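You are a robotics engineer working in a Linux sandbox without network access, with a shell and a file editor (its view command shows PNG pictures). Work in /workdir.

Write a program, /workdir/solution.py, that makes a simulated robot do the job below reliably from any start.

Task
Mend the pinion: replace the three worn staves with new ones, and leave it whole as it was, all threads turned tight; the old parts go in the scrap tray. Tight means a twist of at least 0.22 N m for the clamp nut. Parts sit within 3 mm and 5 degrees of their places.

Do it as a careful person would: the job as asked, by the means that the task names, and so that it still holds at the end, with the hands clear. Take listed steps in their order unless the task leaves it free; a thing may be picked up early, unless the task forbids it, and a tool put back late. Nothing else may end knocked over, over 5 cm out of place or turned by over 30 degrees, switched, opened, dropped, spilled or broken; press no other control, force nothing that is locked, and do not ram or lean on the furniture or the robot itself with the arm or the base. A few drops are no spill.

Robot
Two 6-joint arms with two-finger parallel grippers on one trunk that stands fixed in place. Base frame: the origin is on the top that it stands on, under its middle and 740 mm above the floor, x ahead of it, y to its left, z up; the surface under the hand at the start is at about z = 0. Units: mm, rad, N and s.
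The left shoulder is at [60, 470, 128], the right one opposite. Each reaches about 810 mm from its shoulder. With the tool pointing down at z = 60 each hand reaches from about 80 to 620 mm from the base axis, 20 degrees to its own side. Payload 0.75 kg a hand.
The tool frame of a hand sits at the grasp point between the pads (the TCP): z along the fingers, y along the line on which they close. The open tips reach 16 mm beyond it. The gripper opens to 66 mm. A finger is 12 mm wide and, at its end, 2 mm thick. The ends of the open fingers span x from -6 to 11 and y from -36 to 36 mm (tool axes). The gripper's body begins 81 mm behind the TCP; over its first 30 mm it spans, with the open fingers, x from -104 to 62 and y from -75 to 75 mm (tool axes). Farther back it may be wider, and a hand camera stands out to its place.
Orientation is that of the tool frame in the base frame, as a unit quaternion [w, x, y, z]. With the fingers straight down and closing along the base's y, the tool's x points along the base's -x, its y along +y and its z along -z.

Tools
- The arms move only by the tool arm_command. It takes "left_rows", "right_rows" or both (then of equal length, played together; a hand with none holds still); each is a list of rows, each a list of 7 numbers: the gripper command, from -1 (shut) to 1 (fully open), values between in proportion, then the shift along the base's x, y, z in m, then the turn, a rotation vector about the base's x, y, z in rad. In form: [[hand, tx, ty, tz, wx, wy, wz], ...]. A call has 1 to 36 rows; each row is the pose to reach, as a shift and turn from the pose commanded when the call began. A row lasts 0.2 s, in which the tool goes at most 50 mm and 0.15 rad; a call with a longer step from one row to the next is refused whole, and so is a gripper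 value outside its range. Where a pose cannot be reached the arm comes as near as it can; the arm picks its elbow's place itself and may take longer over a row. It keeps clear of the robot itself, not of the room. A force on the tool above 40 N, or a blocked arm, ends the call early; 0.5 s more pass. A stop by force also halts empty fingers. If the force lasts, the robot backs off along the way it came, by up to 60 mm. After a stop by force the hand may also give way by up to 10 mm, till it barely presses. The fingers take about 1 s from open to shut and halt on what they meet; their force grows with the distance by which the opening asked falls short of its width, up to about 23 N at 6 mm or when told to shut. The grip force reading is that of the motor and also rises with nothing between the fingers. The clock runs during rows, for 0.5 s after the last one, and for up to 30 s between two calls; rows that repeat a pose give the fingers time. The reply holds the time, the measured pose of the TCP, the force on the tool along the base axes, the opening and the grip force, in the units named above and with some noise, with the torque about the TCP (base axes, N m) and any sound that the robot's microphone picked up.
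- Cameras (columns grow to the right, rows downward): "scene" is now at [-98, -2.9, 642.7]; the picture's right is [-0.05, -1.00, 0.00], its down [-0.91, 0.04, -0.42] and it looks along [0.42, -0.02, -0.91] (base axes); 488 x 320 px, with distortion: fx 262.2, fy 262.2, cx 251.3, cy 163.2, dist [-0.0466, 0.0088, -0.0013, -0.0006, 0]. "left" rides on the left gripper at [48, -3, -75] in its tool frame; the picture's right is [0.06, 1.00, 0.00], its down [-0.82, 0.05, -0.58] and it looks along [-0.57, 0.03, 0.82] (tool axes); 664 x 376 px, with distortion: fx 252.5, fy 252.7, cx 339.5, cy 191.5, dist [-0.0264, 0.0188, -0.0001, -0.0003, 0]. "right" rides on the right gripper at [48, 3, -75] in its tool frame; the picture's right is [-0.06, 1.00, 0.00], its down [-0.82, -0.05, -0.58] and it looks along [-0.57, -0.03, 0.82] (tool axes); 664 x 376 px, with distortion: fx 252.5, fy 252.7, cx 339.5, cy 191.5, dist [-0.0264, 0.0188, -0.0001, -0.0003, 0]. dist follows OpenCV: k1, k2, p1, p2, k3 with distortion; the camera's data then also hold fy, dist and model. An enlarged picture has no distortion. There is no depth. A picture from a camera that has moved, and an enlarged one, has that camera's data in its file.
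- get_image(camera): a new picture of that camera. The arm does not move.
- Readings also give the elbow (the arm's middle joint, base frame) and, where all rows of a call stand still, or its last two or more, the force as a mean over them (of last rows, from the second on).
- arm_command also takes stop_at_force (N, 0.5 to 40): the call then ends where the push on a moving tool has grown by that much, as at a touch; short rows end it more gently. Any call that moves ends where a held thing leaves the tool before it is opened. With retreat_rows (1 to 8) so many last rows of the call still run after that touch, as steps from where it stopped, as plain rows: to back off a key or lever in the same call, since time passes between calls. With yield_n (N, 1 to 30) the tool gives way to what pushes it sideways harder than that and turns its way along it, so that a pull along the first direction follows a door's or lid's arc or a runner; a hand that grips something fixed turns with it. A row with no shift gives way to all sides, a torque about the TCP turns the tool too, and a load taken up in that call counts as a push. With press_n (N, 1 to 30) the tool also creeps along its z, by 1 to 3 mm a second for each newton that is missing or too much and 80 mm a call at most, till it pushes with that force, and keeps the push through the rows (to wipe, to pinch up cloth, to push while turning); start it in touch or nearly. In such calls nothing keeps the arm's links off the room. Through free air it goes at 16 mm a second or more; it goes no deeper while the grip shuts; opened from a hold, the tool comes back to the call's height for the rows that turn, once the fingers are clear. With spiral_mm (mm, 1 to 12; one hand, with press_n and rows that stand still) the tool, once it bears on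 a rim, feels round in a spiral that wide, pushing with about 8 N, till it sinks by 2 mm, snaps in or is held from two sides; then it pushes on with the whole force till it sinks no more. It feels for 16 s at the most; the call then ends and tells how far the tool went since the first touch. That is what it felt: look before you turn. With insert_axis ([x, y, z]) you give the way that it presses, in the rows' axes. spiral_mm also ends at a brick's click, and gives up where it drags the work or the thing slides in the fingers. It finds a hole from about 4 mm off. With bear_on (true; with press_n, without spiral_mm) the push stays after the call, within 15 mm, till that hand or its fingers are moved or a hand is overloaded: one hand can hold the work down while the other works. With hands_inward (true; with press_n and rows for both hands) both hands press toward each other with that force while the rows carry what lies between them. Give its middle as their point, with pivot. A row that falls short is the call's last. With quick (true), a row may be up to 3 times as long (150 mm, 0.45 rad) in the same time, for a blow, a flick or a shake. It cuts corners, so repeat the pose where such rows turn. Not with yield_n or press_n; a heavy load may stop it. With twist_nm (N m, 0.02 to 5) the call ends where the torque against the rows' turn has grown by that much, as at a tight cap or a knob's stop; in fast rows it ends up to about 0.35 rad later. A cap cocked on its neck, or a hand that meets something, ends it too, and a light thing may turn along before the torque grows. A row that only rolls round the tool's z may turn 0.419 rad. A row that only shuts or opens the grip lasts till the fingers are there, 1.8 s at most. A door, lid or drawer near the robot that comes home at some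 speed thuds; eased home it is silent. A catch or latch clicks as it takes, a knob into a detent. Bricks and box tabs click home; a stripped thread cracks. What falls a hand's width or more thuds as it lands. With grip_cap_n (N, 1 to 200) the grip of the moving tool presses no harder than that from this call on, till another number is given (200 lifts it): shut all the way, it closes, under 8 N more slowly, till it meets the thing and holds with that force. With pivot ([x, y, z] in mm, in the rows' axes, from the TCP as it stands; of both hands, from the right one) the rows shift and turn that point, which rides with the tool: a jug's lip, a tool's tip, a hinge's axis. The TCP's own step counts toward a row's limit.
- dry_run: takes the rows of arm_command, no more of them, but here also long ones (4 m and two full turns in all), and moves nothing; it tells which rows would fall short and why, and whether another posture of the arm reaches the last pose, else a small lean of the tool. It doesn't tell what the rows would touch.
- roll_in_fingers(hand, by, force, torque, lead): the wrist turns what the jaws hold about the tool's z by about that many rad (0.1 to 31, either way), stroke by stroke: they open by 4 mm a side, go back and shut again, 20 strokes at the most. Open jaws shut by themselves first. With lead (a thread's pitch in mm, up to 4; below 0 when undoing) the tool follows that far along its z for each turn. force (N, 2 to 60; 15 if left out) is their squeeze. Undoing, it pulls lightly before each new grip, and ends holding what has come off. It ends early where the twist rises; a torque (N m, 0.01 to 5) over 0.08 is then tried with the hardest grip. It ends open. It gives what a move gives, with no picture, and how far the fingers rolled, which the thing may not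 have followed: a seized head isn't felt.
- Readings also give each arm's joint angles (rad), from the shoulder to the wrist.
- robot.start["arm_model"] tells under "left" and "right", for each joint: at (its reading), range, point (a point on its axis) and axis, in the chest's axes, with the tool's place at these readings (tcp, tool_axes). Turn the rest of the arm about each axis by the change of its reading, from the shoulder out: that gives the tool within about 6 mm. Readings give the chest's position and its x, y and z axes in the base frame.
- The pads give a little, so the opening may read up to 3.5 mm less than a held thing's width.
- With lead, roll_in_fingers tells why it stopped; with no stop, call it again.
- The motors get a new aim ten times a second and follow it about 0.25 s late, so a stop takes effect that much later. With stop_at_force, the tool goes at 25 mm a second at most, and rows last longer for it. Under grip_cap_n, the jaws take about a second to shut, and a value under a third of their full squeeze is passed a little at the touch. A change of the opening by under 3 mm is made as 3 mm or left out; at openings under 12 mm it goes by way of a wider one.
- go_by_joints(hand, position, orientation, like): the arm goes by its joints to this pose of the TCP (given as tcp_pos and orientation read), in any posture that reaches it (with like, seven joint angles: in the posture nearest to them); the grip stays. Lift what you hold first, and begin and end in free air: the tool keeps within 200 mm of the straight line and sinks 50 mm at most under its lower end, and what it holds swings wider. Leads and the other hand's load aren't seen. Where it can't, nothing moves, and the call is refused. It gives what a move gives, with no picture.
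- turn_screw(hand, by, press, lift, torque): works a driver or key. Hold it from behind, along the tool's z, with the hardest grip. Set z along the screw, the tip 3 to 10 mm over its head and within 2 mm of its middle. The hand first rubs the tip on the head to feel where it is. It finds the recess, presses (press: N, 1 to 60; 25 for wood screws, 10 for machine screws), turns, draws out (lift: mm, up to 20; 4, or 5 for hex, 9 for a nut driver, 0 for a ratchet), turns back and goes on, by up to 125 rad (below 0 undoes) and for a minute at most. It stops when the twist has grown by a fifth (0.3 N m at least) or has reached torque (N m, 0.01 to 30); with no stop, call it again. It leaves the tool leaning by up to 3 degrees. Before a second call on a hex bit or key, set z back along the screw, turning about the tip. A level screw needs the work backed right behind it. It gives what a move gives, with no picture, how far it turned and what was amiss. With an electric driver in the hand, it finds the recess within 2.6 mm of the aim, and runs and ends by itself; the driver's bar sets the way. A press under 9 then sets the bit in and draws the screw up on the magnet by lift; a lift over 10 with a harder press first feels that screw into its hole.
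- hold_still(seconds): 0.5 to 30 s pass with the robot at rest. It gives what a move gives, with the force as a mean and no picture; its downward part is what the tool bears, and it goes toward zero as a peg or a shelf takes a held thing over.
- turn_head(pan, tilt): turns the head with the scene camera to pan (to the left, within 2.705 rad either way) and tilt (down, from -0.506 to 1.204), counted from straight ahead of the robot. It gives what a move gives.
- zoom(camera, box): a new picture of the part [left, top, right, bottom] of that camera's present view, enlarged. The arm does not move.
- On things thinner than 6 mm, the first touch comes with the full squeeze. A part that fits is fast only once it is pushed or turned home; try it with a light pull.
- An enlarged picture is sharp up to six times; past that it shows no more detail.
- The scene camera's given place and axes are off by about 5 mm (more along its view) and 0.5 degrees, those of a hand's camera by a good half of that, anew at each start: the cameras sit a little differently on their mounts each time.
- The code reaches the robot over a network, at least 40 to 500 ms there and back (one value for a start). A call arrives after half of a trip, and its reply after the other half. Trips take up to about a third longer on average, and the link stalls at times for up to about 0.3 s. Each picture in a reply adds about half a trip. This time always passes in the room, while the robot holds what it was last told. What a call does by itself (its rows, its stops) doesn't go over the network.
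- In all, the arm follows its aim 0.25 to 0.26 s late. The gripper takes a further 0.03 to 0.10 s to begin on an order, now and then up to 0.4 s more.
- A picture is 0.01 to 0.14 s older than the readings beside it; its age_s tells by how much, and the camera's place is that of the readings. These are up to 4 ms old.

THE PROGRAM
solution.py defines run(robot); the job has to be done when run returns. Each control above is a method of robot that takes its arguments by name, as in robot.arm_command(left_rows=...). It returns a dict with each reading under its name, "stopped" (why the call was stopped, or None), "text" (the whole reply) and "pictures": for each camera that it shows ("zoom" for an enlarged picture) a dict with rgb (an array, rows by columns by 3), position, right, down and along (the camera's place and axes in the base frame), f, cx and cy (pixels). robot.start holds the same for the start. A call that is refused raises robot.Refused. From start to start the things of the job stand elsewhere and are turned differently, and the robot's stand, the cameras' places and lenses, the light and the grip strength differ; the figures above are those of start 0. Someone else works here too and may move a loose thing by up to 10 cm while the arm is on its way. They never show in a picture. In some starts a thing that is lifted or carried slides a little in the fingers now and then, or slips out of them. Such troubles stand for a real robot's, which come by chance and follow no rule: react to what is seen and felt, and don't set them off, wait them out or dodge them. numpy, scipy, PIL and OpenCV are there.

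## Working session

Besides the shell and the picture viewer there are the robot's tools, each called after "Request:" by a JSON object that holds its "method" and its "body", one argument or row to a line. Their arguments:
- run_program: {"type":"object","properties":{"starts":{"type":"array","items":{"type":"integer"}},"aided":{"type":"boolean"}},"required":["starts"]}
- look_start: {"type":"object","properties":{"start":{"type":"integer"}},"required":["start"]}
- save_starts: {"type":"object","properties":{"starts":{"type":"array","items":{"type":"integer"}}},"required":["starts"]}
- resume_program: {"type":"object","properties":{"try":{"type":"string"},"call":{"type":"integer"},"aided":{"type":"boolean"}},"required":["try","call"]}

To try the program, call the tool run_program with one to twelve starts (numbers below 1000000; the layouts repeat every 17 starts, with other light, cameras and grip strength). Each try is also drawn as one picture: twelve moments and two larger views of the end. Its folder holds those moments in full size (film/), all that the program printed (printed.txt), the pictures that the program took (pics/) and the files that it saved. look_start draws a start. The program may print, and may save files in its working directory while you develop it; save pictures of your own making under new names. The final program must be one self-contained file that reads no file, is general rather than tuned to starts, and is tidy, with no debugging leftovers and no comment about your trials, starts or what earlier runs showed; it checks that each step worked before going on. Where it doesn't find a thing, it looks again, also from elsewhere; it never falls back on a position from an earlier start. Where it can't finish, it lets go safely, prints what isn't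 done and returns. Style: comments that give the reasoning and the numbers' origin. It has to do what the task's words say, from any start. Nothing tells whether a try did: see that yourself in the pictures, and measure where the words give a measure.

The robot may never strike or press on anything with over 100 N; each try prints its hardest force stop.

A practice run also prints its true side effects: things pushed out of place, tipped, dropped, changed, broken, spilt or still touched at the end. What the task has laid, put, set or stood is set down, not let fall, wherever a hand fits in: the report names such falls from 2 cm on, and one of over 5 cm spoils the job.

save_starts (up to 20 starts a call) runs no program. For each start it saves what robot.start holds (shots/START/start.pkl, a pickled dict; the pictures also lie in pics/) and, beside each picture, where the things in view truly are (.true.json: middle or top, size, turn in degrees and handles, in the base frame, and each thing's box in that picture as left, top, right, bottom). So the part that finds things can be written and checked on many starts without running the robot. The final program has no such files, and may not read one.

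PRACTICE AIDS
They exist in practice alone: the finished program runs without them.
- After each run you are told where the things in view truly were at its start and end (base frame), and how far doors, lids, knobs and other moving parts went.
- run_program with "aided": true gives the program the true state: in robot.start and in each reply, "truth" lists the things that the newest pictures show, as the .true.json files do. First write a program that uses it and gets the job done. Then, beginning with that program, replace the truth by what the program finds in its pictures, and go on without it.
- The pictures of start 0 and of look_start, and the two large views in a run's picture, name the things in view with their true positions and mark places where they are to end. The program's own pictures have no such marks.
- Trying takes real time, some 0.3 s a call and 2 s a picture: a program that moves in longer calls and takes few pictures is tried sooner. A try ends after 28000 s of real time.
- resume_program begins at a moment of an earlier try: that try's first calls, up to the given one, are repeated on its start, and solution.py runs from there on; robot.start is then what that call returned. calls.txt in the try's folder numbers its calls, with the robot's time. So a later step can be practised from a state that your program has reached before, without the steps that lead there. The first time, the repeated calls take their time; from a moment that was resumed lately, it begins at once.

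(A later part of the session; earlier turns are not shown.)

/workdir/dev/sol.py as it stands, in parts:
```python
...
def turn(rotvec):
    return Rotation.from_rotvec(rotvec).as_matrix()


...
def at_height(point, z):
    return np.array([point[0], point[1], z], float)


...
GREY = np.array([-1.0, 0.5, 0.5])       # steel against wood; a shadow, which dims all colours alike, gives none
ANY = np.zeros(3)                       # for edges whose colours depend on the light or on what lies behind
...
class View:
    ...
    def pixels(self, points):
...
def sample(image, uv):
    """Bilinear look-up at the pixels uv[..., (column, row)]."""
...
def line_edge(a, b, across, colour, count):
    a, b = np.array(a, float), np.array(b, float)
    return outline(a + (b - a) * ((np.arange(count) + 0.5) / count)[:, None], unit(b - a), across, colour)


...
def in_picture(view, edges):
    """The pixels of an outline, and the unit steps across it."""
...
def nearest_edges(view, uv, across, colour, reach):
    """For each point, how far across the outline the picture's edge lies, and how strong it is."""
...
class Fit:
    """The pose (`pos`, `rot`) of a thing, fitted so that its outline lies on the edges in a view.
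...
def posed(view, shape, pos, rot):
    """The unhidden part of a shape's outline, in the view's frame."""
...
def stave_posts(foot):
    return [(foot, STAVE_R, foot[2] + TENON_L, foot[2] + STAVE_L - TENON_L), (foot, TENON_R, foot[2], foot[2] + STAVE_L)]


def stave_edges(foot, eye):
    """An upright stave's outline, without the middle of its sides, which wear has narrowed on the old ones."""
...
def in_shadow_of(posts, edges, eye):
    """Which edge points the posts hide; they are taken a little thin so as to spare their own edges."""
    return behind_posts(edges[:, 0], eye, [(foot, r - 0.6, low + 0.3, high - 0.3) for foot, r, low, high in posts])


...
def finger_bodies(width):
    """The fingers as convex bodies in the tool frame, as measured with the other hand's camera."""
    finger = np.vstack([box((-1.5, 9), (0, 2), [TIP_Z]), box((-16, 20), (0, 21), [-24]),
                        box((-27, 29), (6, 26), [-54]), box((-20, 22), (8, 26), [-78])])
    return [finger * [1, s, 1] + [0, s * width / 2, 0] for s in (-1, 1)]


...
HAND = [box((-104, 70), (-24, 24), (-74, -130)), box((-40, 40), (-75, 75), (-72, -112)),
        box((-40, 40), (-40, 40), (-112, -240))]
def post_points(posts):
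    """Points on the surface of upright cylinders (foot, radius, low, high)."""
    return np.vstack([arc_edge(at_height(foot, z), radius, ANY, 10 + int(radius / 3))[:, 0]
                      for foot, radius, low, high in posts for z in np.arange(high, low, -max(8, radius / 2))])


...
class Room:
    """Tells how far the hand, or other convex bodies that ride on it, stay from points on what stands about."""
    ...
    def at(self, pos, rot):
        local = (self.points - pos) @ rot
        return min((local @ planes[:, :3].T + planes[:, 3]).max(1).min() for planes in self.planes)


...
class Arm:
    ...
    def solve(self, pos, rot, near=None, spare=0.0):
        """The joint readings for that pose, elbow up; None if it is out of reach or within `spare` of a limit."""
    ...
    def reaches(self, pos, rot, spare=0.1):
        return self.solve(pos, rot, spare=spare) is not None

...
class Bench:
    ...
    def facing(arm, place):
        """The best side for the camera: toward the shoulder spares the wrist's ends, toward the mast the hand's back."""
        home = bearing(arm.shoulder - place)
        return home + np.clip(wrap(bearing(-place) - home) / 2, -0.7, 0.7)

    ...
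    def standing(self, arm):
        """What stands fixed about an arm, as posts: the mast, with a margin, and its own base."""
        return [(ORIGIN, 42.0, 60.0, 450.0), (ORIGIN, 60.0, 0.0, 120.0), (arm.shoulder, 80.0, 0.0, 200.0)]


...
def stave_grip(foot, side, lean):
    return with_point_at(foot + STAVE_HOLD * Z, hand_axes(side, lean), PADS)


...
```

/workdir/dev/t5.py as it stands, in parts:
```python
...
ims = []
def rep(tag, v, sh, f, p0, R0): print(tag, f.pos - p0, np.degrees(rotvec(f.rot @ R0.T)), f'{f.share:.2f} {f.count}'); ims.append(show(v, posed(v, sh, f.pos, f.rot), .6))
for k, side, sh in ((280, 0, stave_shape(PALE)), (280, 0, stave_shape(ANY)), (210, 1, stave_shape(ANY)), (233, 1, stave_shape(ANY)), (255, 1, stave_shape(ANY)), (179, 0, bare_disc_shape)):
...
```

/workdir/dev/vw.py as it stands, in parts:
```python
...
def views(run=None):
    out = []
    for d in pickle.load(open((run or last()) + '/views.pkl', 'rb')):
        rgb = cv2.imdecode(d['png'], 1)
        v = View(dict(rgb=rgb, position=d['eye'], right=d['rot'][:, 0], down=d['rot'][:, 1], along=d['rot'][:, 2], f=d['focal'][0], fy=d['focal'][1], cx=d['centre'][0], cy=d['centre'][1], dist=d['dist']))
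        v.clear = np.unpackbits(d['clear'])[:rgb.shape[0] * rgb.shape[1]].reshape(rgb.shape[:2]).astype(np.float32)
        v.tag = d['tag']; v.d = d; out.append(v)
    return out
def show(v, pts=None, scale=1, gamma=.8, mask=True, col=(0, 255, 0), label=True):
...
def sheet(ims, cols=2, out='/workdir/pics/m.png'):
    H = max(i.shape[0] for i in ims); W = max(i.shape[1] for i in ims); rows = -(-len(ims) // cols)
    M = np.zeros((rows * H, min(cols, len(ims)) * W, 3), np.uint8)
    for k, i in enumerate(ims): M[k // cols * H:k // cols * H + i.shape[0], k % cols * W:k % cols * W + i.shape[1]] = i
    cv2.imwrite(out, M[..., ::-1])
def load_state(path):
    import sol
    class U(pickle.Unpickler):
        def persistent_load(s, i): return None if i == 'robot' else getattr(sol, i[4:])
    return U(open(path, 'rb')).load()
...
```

```bash
cd /workdir; for s in 0 1 2 4 9 14 16 7; do echo "--- $s"; grep -E "DROP|!!|STOPPED|GRIP" runs/029_start$s/say.txt | cut -c1-170; done; grep -A12 -m1 DROP runs/029_start1/say.txt | cut -c1-260
```

```text
--- 0
[149 399s] GRIP right [192.12  94.52  28.  ] [ 90.29 -11.46]
[165 440s] DROP right [192.12  94.52  28.  ] 15 0
[165 440s] GRIP right [227.91   9.34  28.  ] [-44.71   2.86]
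[181 479s] DROP right [227.91   9.34  28.  ] 40 0
[181 479s] GRIP right [142.37  44.27  28.  ] [-179.71    0.  ]
[190 502s] !! Mishap the right arm cannot reach [145.  45. 265.] line<glide
[191 504s] GRIP left [192.12  94.52  28.  ] [90.29  0.  ]
[194 516s] GRIP left [283.79 217.75   7.73] [171.66   0.  ]
[211 550s] DROP left [288.22 218.13   0.  ] 80 20
[211 550s] GRIP left [142.37  44.27  28.  ] [-179.71    0.  ]
[213 553s] GRIP left [287.2  277.69   6.65] [179.83   0.  ]
[230 585s] DROP left [292.11 277.29   0.  ] 25 6
[230 585s] GRIP left [227.91   9.34  28.  ] [-44.71   2.86]
[232 589s] GRIP left [290.8  336.78   7.58] [189.58   2.86]
[247 619s] DROP left [294.09 339.46   0.  ] 80 0
--- 1
[156 396s] GRIP right [243.4   40.61  28.  ] [89.8  0. ]
[175 440s] DROP right [243.4   40.61  28.  ] 25 6
[175 440s] GRIP right [278.46 -44.87  28.  ] [-45.2    2.86]
[191 481s] DROP right [278.46 -44.87  28.  ] 150 20
[191 481s] GRIP right [193.23  -9.22  28.  ] [179.8   0. ]
[210 525s] DROP right [193.23  -9.22  28.  ] 40 20
[210 525s] GRIP left [243.4   40.61  28.  ] [89.8  0. ]
[212 529s] GRIP left [365.15 165.03   5.3 ] [169.67   0.  ]
[227 558s] DROP left [366.42 164.36   0.  ] 15 0
[227 558s] GRIP left [193.23  -9.22  28.  ] [179.8   0. ]
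[229 562s] GRIP left [383.58 222.73   5.76] [176.38   0.  ]
[247 596s] DROP left [387.52 220.26   0.  ] 40 0
[247 596s] GRIP left [278.46 -44.87  28.  ] [-22.28  -5.73]
[249 600s] GRIP left [401.19 280.23   5.62] [182.93  -5.73]
[267 634s] DROP left [407.78 278.24   0.  ] 25 0
--- 2
[169 444s] GRIP right [147.33  87.88  28.  ] [66.46 -5.73]
[189 499s] DROP right [147.33  87.88  28.  ] 15 0
[189 499s] GRIP right [181.76   2.15  28.  ] [-45.62   2.86]
[205 539s] DROP right [181.76   2.15  28.  ] 40 20
[205 539s] GRIP right [96.79 38.43 28.  ] [162.19  -2.86]
[220 579s] DROP right [96.79 38.43 28.  ] 25 0
[220 579s] GRIP left [147.33  87.88  28.  ] [89.38  0.  ]
[222 584s] GRIP left [135.86 216.22   5.49] [146.79   0.  ]
[237 611s] DROP left [138.35 214.09   0.  ] 15 0
[237 611s] GRIP left [96.79 38.43 28.  ] [162.19  -2.86]
[239 615s] GRIP left [128.45 276.37   5.33] [149.63  -2.86]
[256 646s] DROP left [131.28 273.31   0.  ] 40 0
[256 646s] GRIP left [181.76   2.15  28.  ] [-45.62   2.86]
[258 650s] !! Mishap the left hand finds no room at a stave choose_grip<_g
--- 4
[156 401s] GRIP right [238.65  83.27  28.  ] [ 89.88 -14.32]
[173 442s] DROP right [238.65  83.27  28.  ] 15 0
[173 442s] GRIP right [188.55  33.38  28.  ] [179.88   0.  ]
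[189 480s] DROP right [188.55  33.38  28.  ] 15 0
[189 480s] GRIP right [273.83  -2.16  28.  ] [-45.12   2.86]
[207 522s] DROP right [273.83  -2.16  28.  ] 40 0
[207 522s] GRIP left [238.65  83.27  28.  ] [89.88  0.  ]
[209 526s] GRIP left [433.55 158.83   7.06] [170.17   0.  ]
[228 562s] DROP left [436.61 159.87   0.  ] 25 20
[228 562s] GRIP left [188.55  33.38  28.  ] [179.88   0.  ]
[230 567s] GRIP left [401.54 211.05   7.03] [175.29   0.  ]
[246 599s] DROP left [405.97 209.87   0.  ] 80 0
[246 599s] GRIP left [273.83  -2.16  28.  ] [-45.12   2.86]
[248 603s] GRIP left [371.15 262.73   6.54] [180.83   2.86]
[265 636s] DROP left [374.74 263.15   0.  ] 15 0
--- 9
[164 424s] GRIP right [335.63 -41.4   28.  ] [-44.69   2.86]
[183 470s] DROP right [335.63 -41.4   28.  ] 40 20
[183 470s] GRIP right [250.09  -6.51  28.  ] [-179.69    0.  ]
[201 510s] DROP right [250.09  -6.51  28.  ] 40 0
[201 510s] GRIP right [299.82  43.76  28.  ] [90.31 -8.59]
[210 532s] !! Mishap the right arm cannot reach [300.  40. 264.] line<glide
[211 534s] GRIP left [299.82  43.76  28.  ] [90.31  0.  ]
[214 545s] GRIP left [182.09 182.54   5.23] [153.14   0.  ]
[230 577s] DROP left [186.09 181.21   0.  ] 80 20
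[230 577s] GRIP left [250.09  -6.51  28.  ] [-179.69    0.  ]
[232 581s] GRIP left [205.83 236.92   5.79] [162.17   0.  ]
[248 609s] DROP left [209.27 235.9    0.  ] 40 6
[248 609s] GRIP left [335.63 -41.4   28.  ] [-44.69 -11.46]
[250 613s] GRIP left [230.11 292.23   5.83] [173.88 -11.46]
[267 645s] DROP left [235.94 290.95   0.  ] 25 0
--- 14
[149 434s] GRIP right [305.52  94.28  28.  ] [ 90.02 -20.05]
[158 462s] !! Mishap the right arm cannot reach [305.  88. 233.] line<glide
[160 467s] GRIP right [255.54  44.26  28.  ] [-179.98    8.59]
[169 492s] !! Mishap the right arm cannot reach [259.  44. 234.] line<glide
[171 497s] GRIP right [340.91   8.93  28.  ] [-50.71  11.46]
[186 539s] DROP right [340.91   8.93  28.  ] 25 0
[186 539s] GRIP left [305.52  94.28  28.  ] [90.02  0.  ]
[188 544s] GRIP left [211.02 161.85   6.29] [156.22   0.  ]
[204 580s] DROP left [212.16 160.69   0.  ] 40 0
[204 580s] GRIP left [255.54  44.26  28.  ] [-179.98    0.  ]
[206 584s] GRIP left [219.41 221.46   6.05] [162.79   0.  ]
[222 620s] DROP left [222.25 219.82   0.  ] 80 20
[222 620s] GRIP left [340.91   8.93  28.  ] [-33.52   0.  ]
[224 625s] GRIP left [227.55 281.18   5.72] [171.69   0.  ]
[239 658s] DROP left [229.97 280.39   0.  ] 15 0
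--- 16
[152 399s] GRIP right [331.27 -97.38  28.  ] [-45.41   2.86]
[168 438s] DROP right [331.27 -97.38  28.  ] 40 20
[168 438s] GRIP right [246.16 -61.42  28.  ] [179.59   0.  ]
[183 470s] DROP right [246.16 -61.42  28.  ] 40 0
[183 470s] GRIP right [296.52 -11.78  28.  ] [89.59  0.  ]
[191 490s] !! Mishap the right arm cannot reach [297. -16. 265.] line<glide
[192 492s] GRIP left [296.52 -11.78  28.  ] [89.59  2.86]
[195 504s] GRIP left [205.59 170.97   5.7 ] [156.05   2.86]
[210 532s] DROP left [208.11 169.91   0.  ] 25 0
[210 532s] GRIP left [246.16 -61.42  28.  ] [168.13  17.19]
[212 536s] GRIP left [195.81 230.79   5.73] [159.67  17.19]
[228 570s] DROP left [196.82 229.75   0.  ] 150 20
[228 570s] GRIP left [331.27 -97.38  28.  ] [-45.41 -25.78]
[230 575s] GRIP left [185.82 290.46   6.37] [165.11 -25.78]
[246 608s] DROP left [192.24 289.25   0.  ] 80 20
--- 7
[151 396s] GRIP right [197.93  96.45  28.  ] [ 89.84 -11.46]
[170 443s] DROP right [197.93  96.45  28.  ] 25 20
[170 443s] GRIP right [233.04  10.99  28.  ] [-45.16   2.86]
[185 478s] DROP right [233.04  10.99  28.  ] 40 0
[185 478s] GRIP right [147.78  46.59  28.  ] [179.84   0.  ]
[192 497s] !! Mishap the right arm cannot reach [151.  46. 264.] line<glide
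[193 499s] GRIP left [197.93  96.45  28.  ] [89.84  0.  ]
[196 511s] GRIP left [192.22 207.26   5.8 ] [171.14   0.  ]
[211 540s] DROP left [195.21 206.31   0.  ] 40 0
[211 540s] GRIP left [147.78  46.59  28.  ] [179.84   0.  ]
[213 545s] GRIP left [157.02 256.99   5.91] [154.59   0.  ]
[229 574s] DROP left [159.45 256.87   0.  ] 25 0
[229 574s] GRIP left [233.04  10.99  28.  ] [-45.16   2.86]
[231 578s] GRIP left [122.41 306.44   5.99] [150.99   2.86]
[248 610s] DROP left [125.55 304.48   0.  ] 40 6
[175 440s] DROP right [243.4   40.61  28.  ] 25 6
[175 440s]     {'name': 'pale stave', 'centre': [245.0, -60.0, 76.0], 'size': [20.0, 20.0, 96.0], 'yaw': -90.0, 'tilt': 0, 'foot_top_z': [28.0, 124.0]}
[175 440s]     {'name': 'pale stave', 'centre': [402.0, 280.0, 54.0], 'size': [20.0, 20.0, 96.0], 'yaw': -108.0, 'tilt': 0, 'foot_top_z': [6.0, 102.0]}
[175 440s]     {'name': 'pale stave', 'centre': [295.0, -10.0, 76.0], 'size': [20.0, 20.0, 96.0], 'yaw': -90.0, 'tilt': 0, 'foot_top_z': [28.0, 124.0]}
[175 440s]     {'name': 'pale stave', 'centre': [280.0, 25.0, 76.0], 'size': [20.0, 20.0, 96.0], 'yaw': -90.0, 'tilt': 0, 'foot_top_z': [28.0, 124.0]}
[175 440s]     {'name': 'pale stave', 'centre': [384.0, 223.0, 54.0], 'size': [20.0, 20.0, 96.0], 'yaw': -108.0, 'tilt': 0, 'foot_top_z': [6.0, 102.0]}
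[175 440s]     {'name': 'pale stave', 'centre': [210.0, 25.0, 76.0], 'size': [20.0, 20.0, 96.0], 'yaw': -90.0, 'tilt': 0, 'foot_top_z': [28.0, 124.0]}
[175 440s]     {'name': 'pale stave', 'centre': [365.0, 166.0, 54.0], 'size': [20.0, 20.0, 96.0], 'yaw': -108.0, 'tilt': 0, 'foot_top_z': [6.0, 102.0]}
[175 440s]     {'name': 'pale stave', 'centre': [210.0, -45.0, 76.0], 'size': [20.0, 20.0, 96.0], 'yaw': -90.0, 'tilt': 0, 'foot_top_z': [28.0, 124.0]}
[175 440s]     {'name': 'worn stave', 'centre': [280.0, -45.0, 76.0], 'size': [20.0, 20.0, 96.0], 'yaw': -90.0, 'tilt': 0, 'foot_top_z': [28.0, 124.0]}
[175 440s]     {'name': 'worn stave', 'centre': [247.0, 111.0, 15.0], 'size': [20.0, 20.0, 96.0], 'yaw': 28.0, 'tilt': 98, 'foot_top_z': [-4.0, 34.0]}
[175 440s]     {'name': 'worn stave', 'centre': [195.0, -10.0, 76.0], 'size': [20.0, 20.0, 96.0], 'yaw': -90.0, 'tilt': 0, 'foot_top_z': [28.0, 124.0]}
[175 440s] GRIP right [278.46 -44.87  28.  ] [-45.2    2.86]
```

```bash
cd /workdir; cat > dev/t9.py <<'EOF'
import sys; sys.path.insert(0,'dev')
from vw import *
ims=[]
for s in (0,1,2,4,9,14,16,7):
    V=[v for v in views(f'runs/029_start{s}') if v.tag=='overview']
    ims.append(show(V[-1],None,1.4,mask=False))
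sheet(ims,2)
EOF
python3 dev/t9.py
```

```text
(no output)
```

View /workdir/pics/m.png

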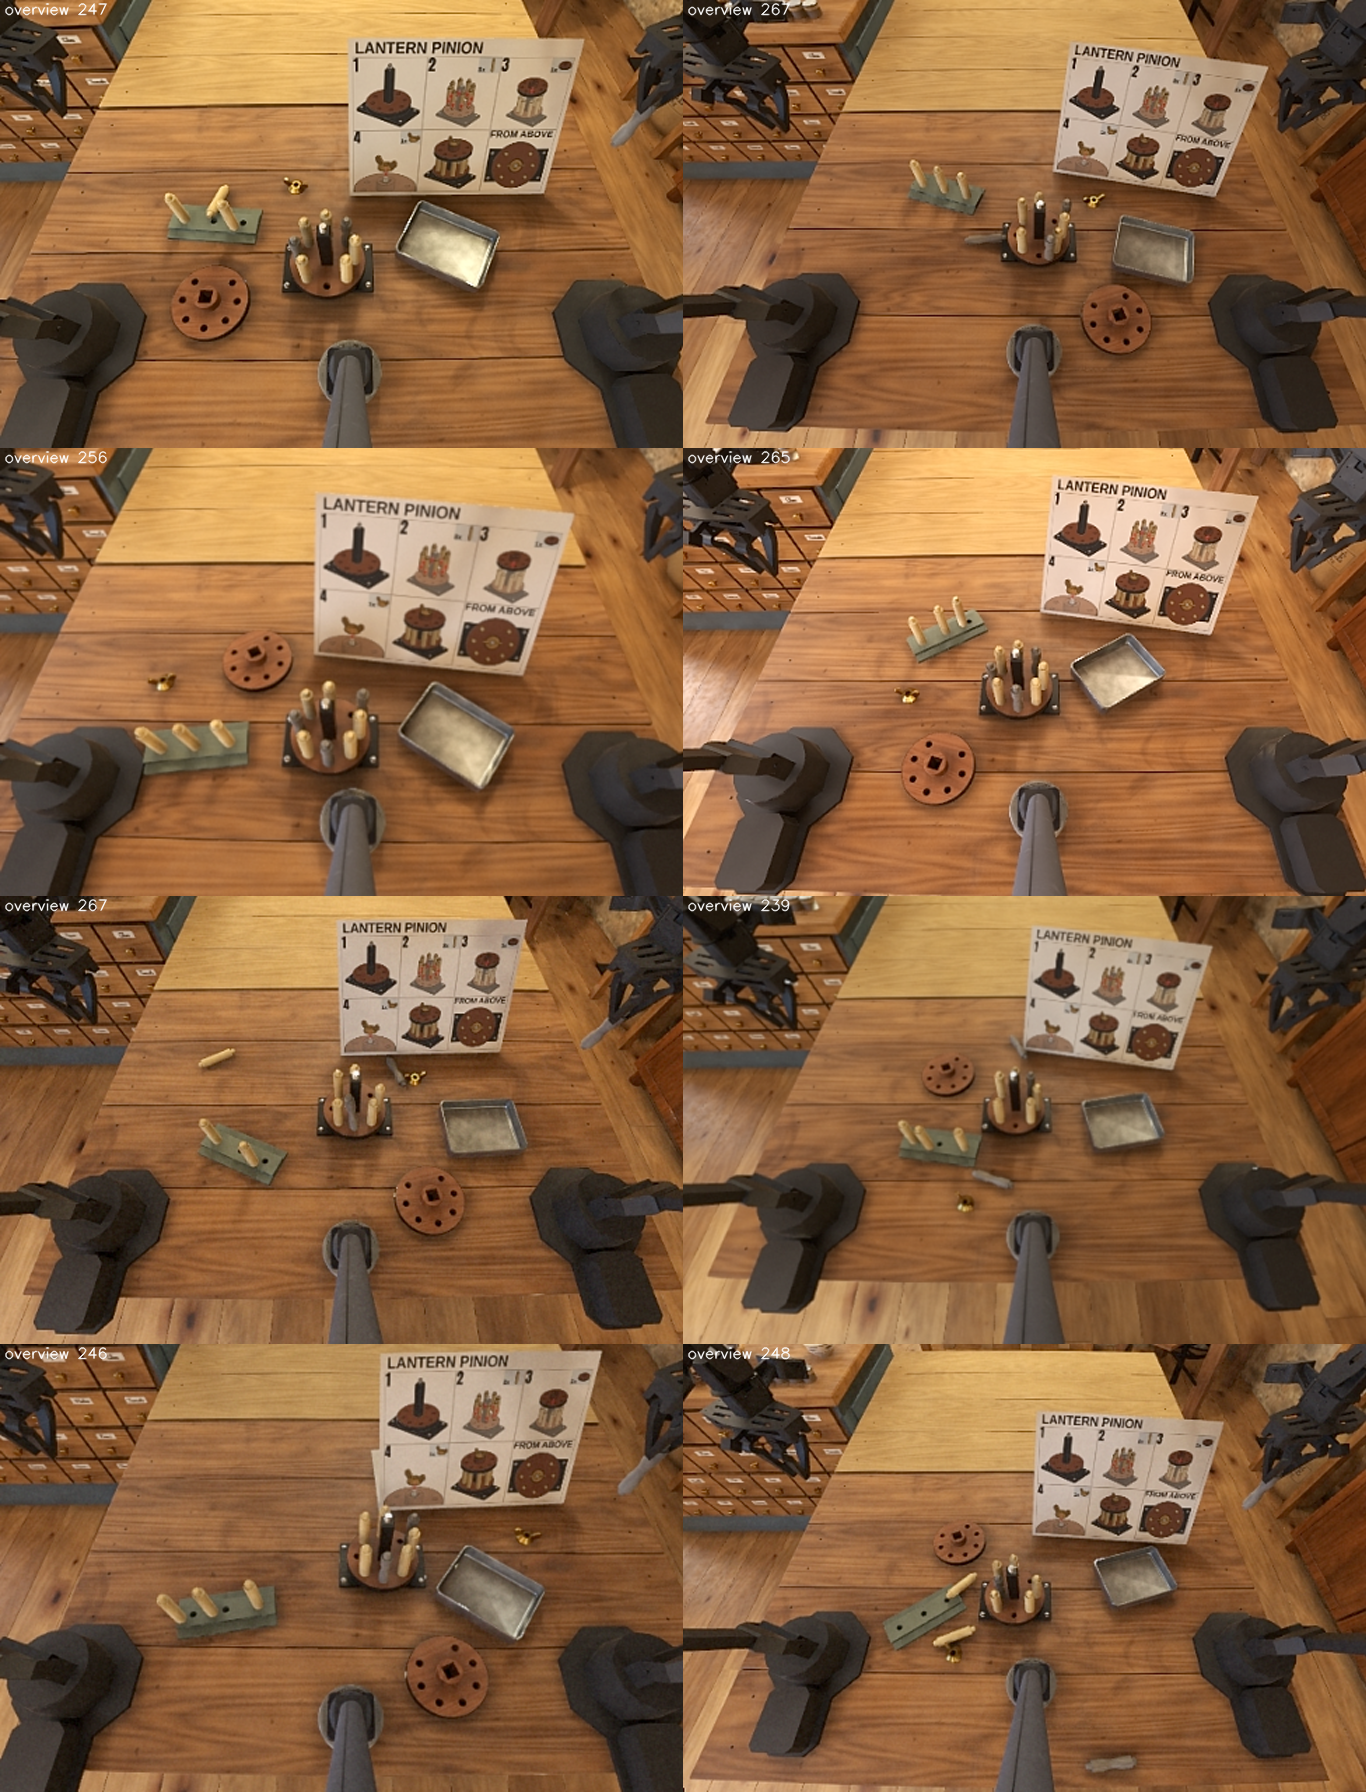

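```bash
cd /workdir; cat > dev/t9.py <<'EOF'
import sys; sys.path.insert(0,'dev')
from vw import *
ims=[]
for s,i in ((1,0),(1,2),(9,1),(7,0),(0,3),(7,3)):
    V=[v for v in views(f'runs/029_start{s}') if v.tag=='drop']
    ims.append(show(V[min(i,len(V)-1)],None,1.0))
for s in (4,9):
    V=[v for v in views(f'runs/027_start{s}') if v.tag=='scrap']
    ims.append(show(V[-1],None,1.0))
sheet(ims,2)
EOF
python3 dev/t9.py
```

```text
(no output)
```

View /workdir/pics/m.png

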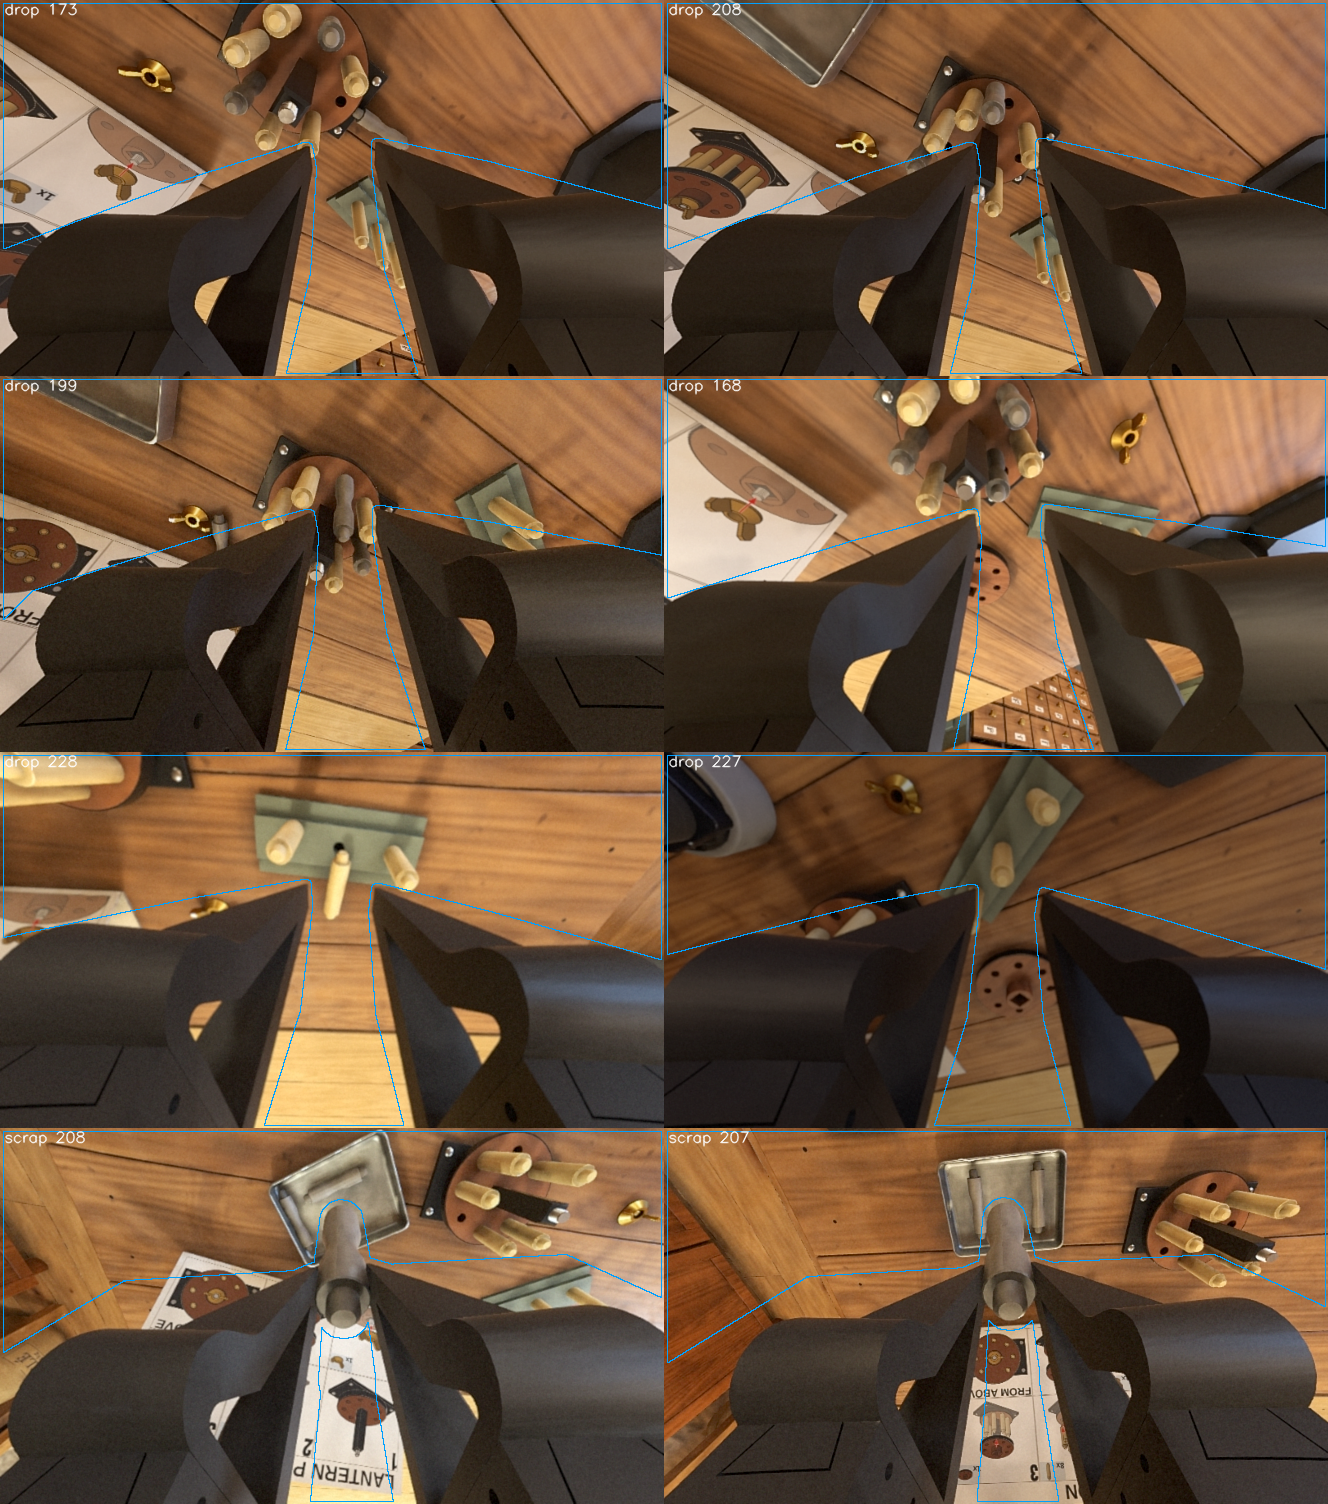

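```bash
cd /workdir; cat > dev/t9.py <<'EOF'
import sys; sys.path.insert(0,'dev')
from vw import *
ims=[]
for s,(x,y,yaw) in ((0,(294,273,-94)),(16,(191,230,-80))):
    V=[v for v in views(f'runs/029_start{s}') if v.tag in('take_new',)]
    for v in V[:2]:
        foot=v.d['fit'][0]
        ims.append(show(v,None,1.0,mask=False))
        print(s,foot,v.eye)
    V=[v for v in views(f'runs/029_start{s}') if v.tag in('take',)]
    for v in V[-2:]:
        ims.append(show(v,None,1.0,mask=False))
sheet(ims,2)
EOF
python3 dev/t9.py
```

```text
0 [283.79 217.75   7.73] [216.23 217.21 276.19]
0 [287.2  277.69   6.65] [216.67 275.52 276.5 ]
16 [205.59 170.97   5.7 ] [135.4  200.24 276.22]
16 [195.81 230.79   5.73] [125.36 260.03 276.42]
```

View /workdir/pics/m.png

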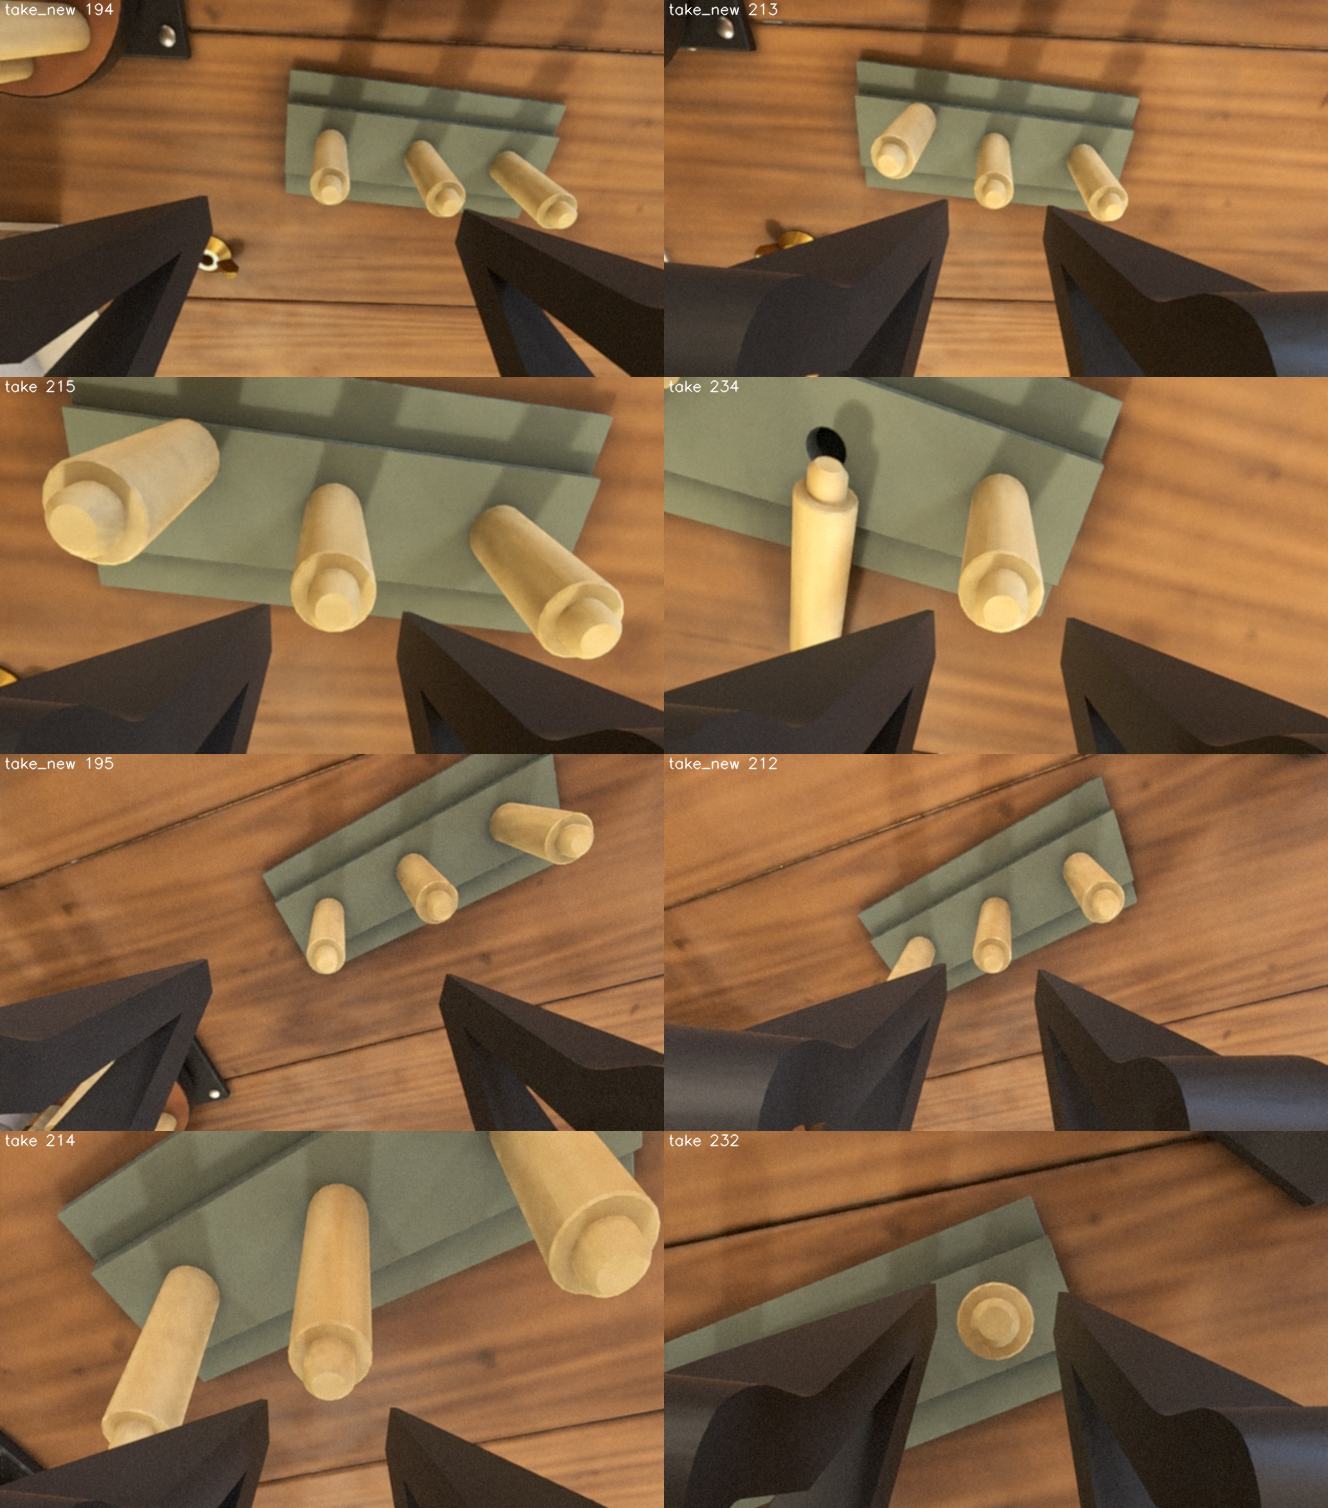

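```bash
cd /workdir; cat > dev/t9.py <<'EOF'
import sys; sys.path.insert(0,'dev')
from vw import *
# edge offsets of the rack in its own frame, from views with all three staves in place
for s,yaw in ((1,-108),(2,-83),(4,-59)):
  for v in [v for v in views(f'runs/029_start{s}') if v.tag=='take_new'][:3]:
    foot=v.d['fit'][0]; R=turn(Z*np.radians(yaw+180))
    k=[-1,0,1][[w.d['call'] for w in views(f'runs/029_start{s}') if w.tag=='take_new'].index(v.d['call'])]
    pos=at_height(foot,foot[2]-6)-R[:,0]*60*k
    def shape(eye):
        e=np.vstack([stave_edges(np.array([60.*i,0,6]),eye) for i in (-1,0,1)])
        return e,in_shadow_of([p for i in (-1,0,1) for p in stave_posts(np.array([60.*i,0,6]))],e,eye)
    f=Fit(v,shape,pos,R,[3,3,3,.01,.01,.05],5)
    eye=f.rot.T@(v.eye-f.pos)
    out=[]
    for name,a,b,ac,col in (('base+y z4',(-85,40,4),(85,40,4),Y,GREY),('base-y z4',(-85,-40,4),(85,-40,4),-Y,GREY),('bar+y',(-85,22,16),(85,22,16),Y,ANY),('bar-y',(-85,-22,16),(85,-22,16),-Y,ANY),
       ('end+ bar',(90,-18,16),(90,18,16),X,GREY),('end- bar',(-90,-18,16),(-90,18,16),-X,GREY)):
        e=posed(v,lambda eye:(lambda E:(E,in_shadow_of([(p[0],p[1]+3,p[2],p[3]) for i in (-1,0,1) for p in stave_posts(np.array([60.*i,0,6]))],E,eye)))(line_edge(a,b,ac,col,40)),f.pos,f.rot)
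        e=e[sample(v.clear,v.pixels(e[:,0]))>.5]
        if len(e)<5: out.append(f'{name} --'); continue
        uv,across=in_picture(v,e); o,st=nearest_edges(v,uv,across,e[:,3],6)
        per=np.sum((v.pixels(e[:,0]+e[:,2])-uv)*across,1)
        out.append(f'{name} {np.median(o/per):+.1f}({np.median(st):.2f})')
    print(s,f'{f.share:.2f}',eye.round(0),*out)
EOF
python3 dev/t9.py
```

```text
1 0.86 [-81.  74. 277.] base+y z4 +0.4(0.17) base-y z4 +1.4(0.14) bar+y +0.3(0.18) bar-y -0.3(0.10) end+ bar -0.4(0.17) end- bar -0.1(0.16)
1 0.89 [-18.  73. 277.] base+y z4 +0.6(0.17) base-y z4 +1.4(0.15) bar+y +0.5(0.19) bar-y -0.3(0.13) end+ bar -0.1(0.17) end- bar +0.0(0.18)
1 0.89 [ 39.  68. 276.] base+y z4 +0.6(0.17) base-y z4 +1.2(0.15) bar+y +1.4(0.18) bar-y -0.3(0.15) end+ bar -0.1(0.17) end- bar -0.1(0.21)
2 0.83 [-21.  62. 277.] base+y z4 +0.3(0.13) base-y z4 +1.3(0.14) bar+y +0.1(0.19) bar-y -0.1(0.10) end+ bar -- end- bar -0.1(0.15)
2 0.86 [ 38.  57. 277.] base+y z4 +0.3(0.14) base-y z4 +1.2(0.13) bar+y +0.2(0.20) bar-y -0.3(0.09) end+ bar +0.1(0.14) end- bar -0.1(0.17)
2 0.91 [ 96.  55. 276.] base+y z4 -0.2(0.17) base-y z4 +1.4(0.14) bar+y -0.2(0.21) bar-y -0.1(0.11) end+ bar +0.5(0.12) end- bar --
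4 0.79 [-17.  68. 276.] base+y z4 -0.2(0.12) base-y z4 +1.5(0.13) bar+y +0.0(0.27) bar-y -0.1(0.06) end+ bar -0.0(0.14) end- bar -0.1(0.12)
4 0.86 [ 43.  67. 276.] base+y z4 -0.0(0.13) base-y z4 +1.3(0.13) bar+y +0.2(0.26) bar-y -0.3(0.06) end+ bar +0.0(0.14) end- bar --
4 0.81 [105.  66. 277.] base+y z4 +0.4(0.13) base-y z4 +1.4(0.13) bar+y +0.3(0.24) bar-y -0.3(0.08) end+ bar +1.0(0.15) end- bar --
```

```bash
cd /workdir; ls runs/029_start2/*.pkl; grep -h "STOPPED\|TEXT" runs/027_start12/say.txt runs/027_start15/say.txt | cut -c1-300 | head; cat > dev/t9.py <<'EOF'
import sys; sys.path.insert(0,'dev')
from vw import *
b,c,s=load_state(glob.glob('runs/029_start2/state_find_worn*')[0])
L=b.arms[0]; print(L.limits, L.shoulder)
foot=np.array([121.5,336,5.5])
for lean in (0,.05,-.1,.2):
  row=[]
  for skew in np.arange(-12,13,2)*.25:
    side=b.facing(L,foot)+skew
    pos,rot=stave_grip(foot,side,lean)
    room=Room(HAND+finger_bodies(26),post_points(b.standing(L)))
    j=L.solve(pos,rot,spare=-.3)
    row.append(f'{np.degrees(side):.0f}:{room.at(pos,rot):.0f}/{int(L.reaches(pos,rot))}')
  print(lean,*row, j)
EOF
python3 dev/t9.py
```

```text
runs/029_start2/state__g_165.pkl
runs/029_start2/state_disc_off_144.pkl
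runs/029_start2/state_nut_off_30.pkl
runs/029_start2/views.pkl
[317 774s] STOPPED arm_command stopped in row 5 (left hand): the held thing left the tool; the commanded pose is now the measured one
[317 774s] TEXT arm_command ['stopped in row 5 (left hand): the held thing left the tool; the commanded pose is now the measured one']
[121 375s] STOPPED arm_command stopped in row 6 (left hand): the held thing left the tool; the commanded pose is now the measured one
[121 375s] TEXT arm_command ['stopped in row 6 (left hand): the held thing left the tool; the commanded pose is now the measured one']
[136 415s] STOPPED arm_command stopped in row 7 (left hand): the held thing left the tool; the commanded pose is now the measured one
[136 415s] TEXT arm_command ['stopped in row 7 (left hand): the held thing left the tool; the commanded pose is now the measured one']
[151 456s] STOPPED arm_command stopped in row 6 (left hand): the held thing left the tool; the commanded pose is now the measured one
[151 456s] TEXT arm_command ['stopped in row 6 (left hand): the held thing left the tool; the commanded pose is now the measured one']Traceback (most recent call last):
  File "/workdir/dev/t9.py", line 3, in <module>
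    b,c,s=load_state(glob.glob('runs/029_start2/state_find_worn*')[0])
                     ~~~~~~~~~~~~~~~~~~~~~~~~~~~~~~~~~~~~~~~~~~~~~^^^
IndexError: list index out of range
```

```bash
cd /workdir; sed -i "s/state_find_worn\*/state__g_*/" dev/t9.py; python3 dev/t9.py; grep -B8 -A6 -m1 "STOPPED" runs/027_start15/say.txt | cut -c1-200;  grep -B5 -A6 -m1 "STOPPED" runs/027_start12/say.txt | cut -c1-200
```

```text
[[-3.05  3.05]
 [-1.82  1.22]
 [ 0.03  3.11]
 [-3.05  3.05]
 [-1.83  2.2 ]
 [-3.05  3.05]] [ 59.8 470.  127.9]
0 -17:-4/1 12:-4/1 40:-4/1 69:-4/1 98:-2/1 126:-0/1 155:1/1 183:-4/1 212:-4/1 241:-4/1 269:-19/1 298:-20/0 327:-16/1 [ 1.12 -0.7   2.61  0.11  1.19 -2.6 ]
0.05 -17:-3/1 12:-6/1 40:-4/1 69:-3/1 98:-4/1 126:-6/1 155:-3/1 183:-4/1 212:-6/1 241:-6/1 269:-18/1 298:-20/0 327:-15/1 [ 1.08 -0.66  2.59  0.14  1.21 -2.65]
-0.1 -17:-2/1 12:-5/1 40:-7/1 69:6/1 98:9/1 126:9/1 155:8/1 183:-6/1 212:-5/1 241:-2/1 269:-15/1 298:-16/0 327:-14/1 [ 1.21 -0.78  2.66  0.04  1.15 -2.49]
0.2 -17:7/1 12:-6/1 40:-5/1 69:-3/1 98:-11/1 126:-11/1 155:-4/1 183:-4/1 212:-8/1 241:-0/1 269:-9/1 298:-18/0 327:-9/1 [ 0.99 -0.53  2.53  0.2   1.29 -2.76]
[112 346s]   l.travel (1) look_down pos [206.4  31.2 223.1] lag [-0.1  0.9 -0.7] w 65.90 tz -0.02 
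[113 346s] FIT see_nut<find_nut [200.31  34.3  161.27] moved [ 0.13 -0.02  0.93] [ -0.72   0.67 167.12] share 0.68 n 227
[114 352s]   l.travel (1) come_down pos [200.   32.9 213.4] lag [-0.2 -0.7  1.1] w 65.90 tz -0.02 
[115 354s]   l.place (1) come_down pos [200.   33.1 211.5] lag [0. 0. 0.] w 65.90 tz -0.04 
[116 358s]   l.lower (1) come_down pos [200.1  33.1 185.3] lag [-0.1 -0.5  3. ] w 65.90 tz -0.01 
[117 361s]   l.fingers 0 (1) seize pos [200.3  33.8 185.3] lag [0.1 0.2 3. ] w 53.30 tz 0.02 
[119 370s]   l.twist 3.14 (2) comes_along pos [200.1  34.4 186. ] lag [-0.3 -0.6  3.7] w 53.30 tz 0.00 
[120 373s]   l.lift 9.19 (1) comes_along pos [200.1  35.  193.3] lag [-0.4  0.   1.8] w 53.30 tz 0.03 
[121 375s] STOPPED arm_command stopped in row 6 (left hand): the held thing left the tool; the commanded pose is now the measured one
[121 375s] TEXT arm_command ['stopped in row 6 (left hand): the held thing left the tool; the commanded pose is now the measured one']
[121 375s] !! Mishap the left arm was stopped: stopped in row 6 (left hand): the held thing left the tool; the commanded pose is now the measured one play<follow
[122 378s]   l.fingers 26.00 (1) come_clear pos [200.2  35.3 214.4] lag [-0.2  0.9 11.9] w 25.90 tz -0.03 
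[123 381s]   l.glide (1) come_clear pos [200.3  36.2 243.6] lag [-0.   1.8 11.1] w 25.90 tz -0.02 
[126 388s]   l.travel (3) use pos [289.3 399.2 321.9] lag [-0.7 -0.8  1.9] w 25.90 tz 0.10 
[127 388s] SPOT [203. 312.   0.]
[312 761s] FIT see_disc<find_disc [439.89 211.5    0.34] moved [0.39 0.06 0.34] [-0.15 -0.07 22.79] share 0.92 n 273
[313 765s]   l.travel (1) come_down pos [443.8 211.6  65.2] lag [ 0.4  0.3 -1.1] w 66.00 tz -0.01 
[314 767s]   l.place (1) come_down pos [443.2 211.9  63.9] lag [0. 0. 0.] w 66.00 tz -0.02 
[315 770s]   l.lower (1) come_down pos [443.  209.7  36.8] lag [-0.4 -1.6  0.5] w 66.00 tz 0.02 
[316 772s]   l.fingers 0 (1) seize pos [443.2 210.5  36.5] lag [-0.2 -0.8  0.1] w 41.10 tz 0.04 
[317 774s] STOPPED arm_command stopped in row 5 (left hand): the held thing left the tool; the commanded pose is now the measured one
[317 774s] TEXT arm_command ['stopped in row 5 (left hand): the held thing left the tool; the commanded pose is now the measured one']
[317 774s] !! Mishap the left arm was stopped: stopped in row 5 (left hand): the held thing left the tool; the commanded pose is now the measured one play<follow
[318 776s]   l.fingers 26.00 (1) come_clear pos [443.2 210.9 136. ] lag [ 2.8 -1.  12.4] w 26.00 tz -0.02 
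[319 779s]   l.glide (1) come_clear pos [442.7 211.2 164.2] lag [ 2.3 -0.7 10.6] w 26.00 tz 0.00 
[322 783s]   l.travel (3) look_down pos [431.7 211.1 129.2] lag [-0.2 -1.  -0.5] w 26.00 tz 0.01 
[323 783s] FIT see_disc<find_disc [438.16 210.82   0.13] moved [-1.73 -0.68 -0.21] [-0.18 -0.04 24.31] share 0.94 n 274
```

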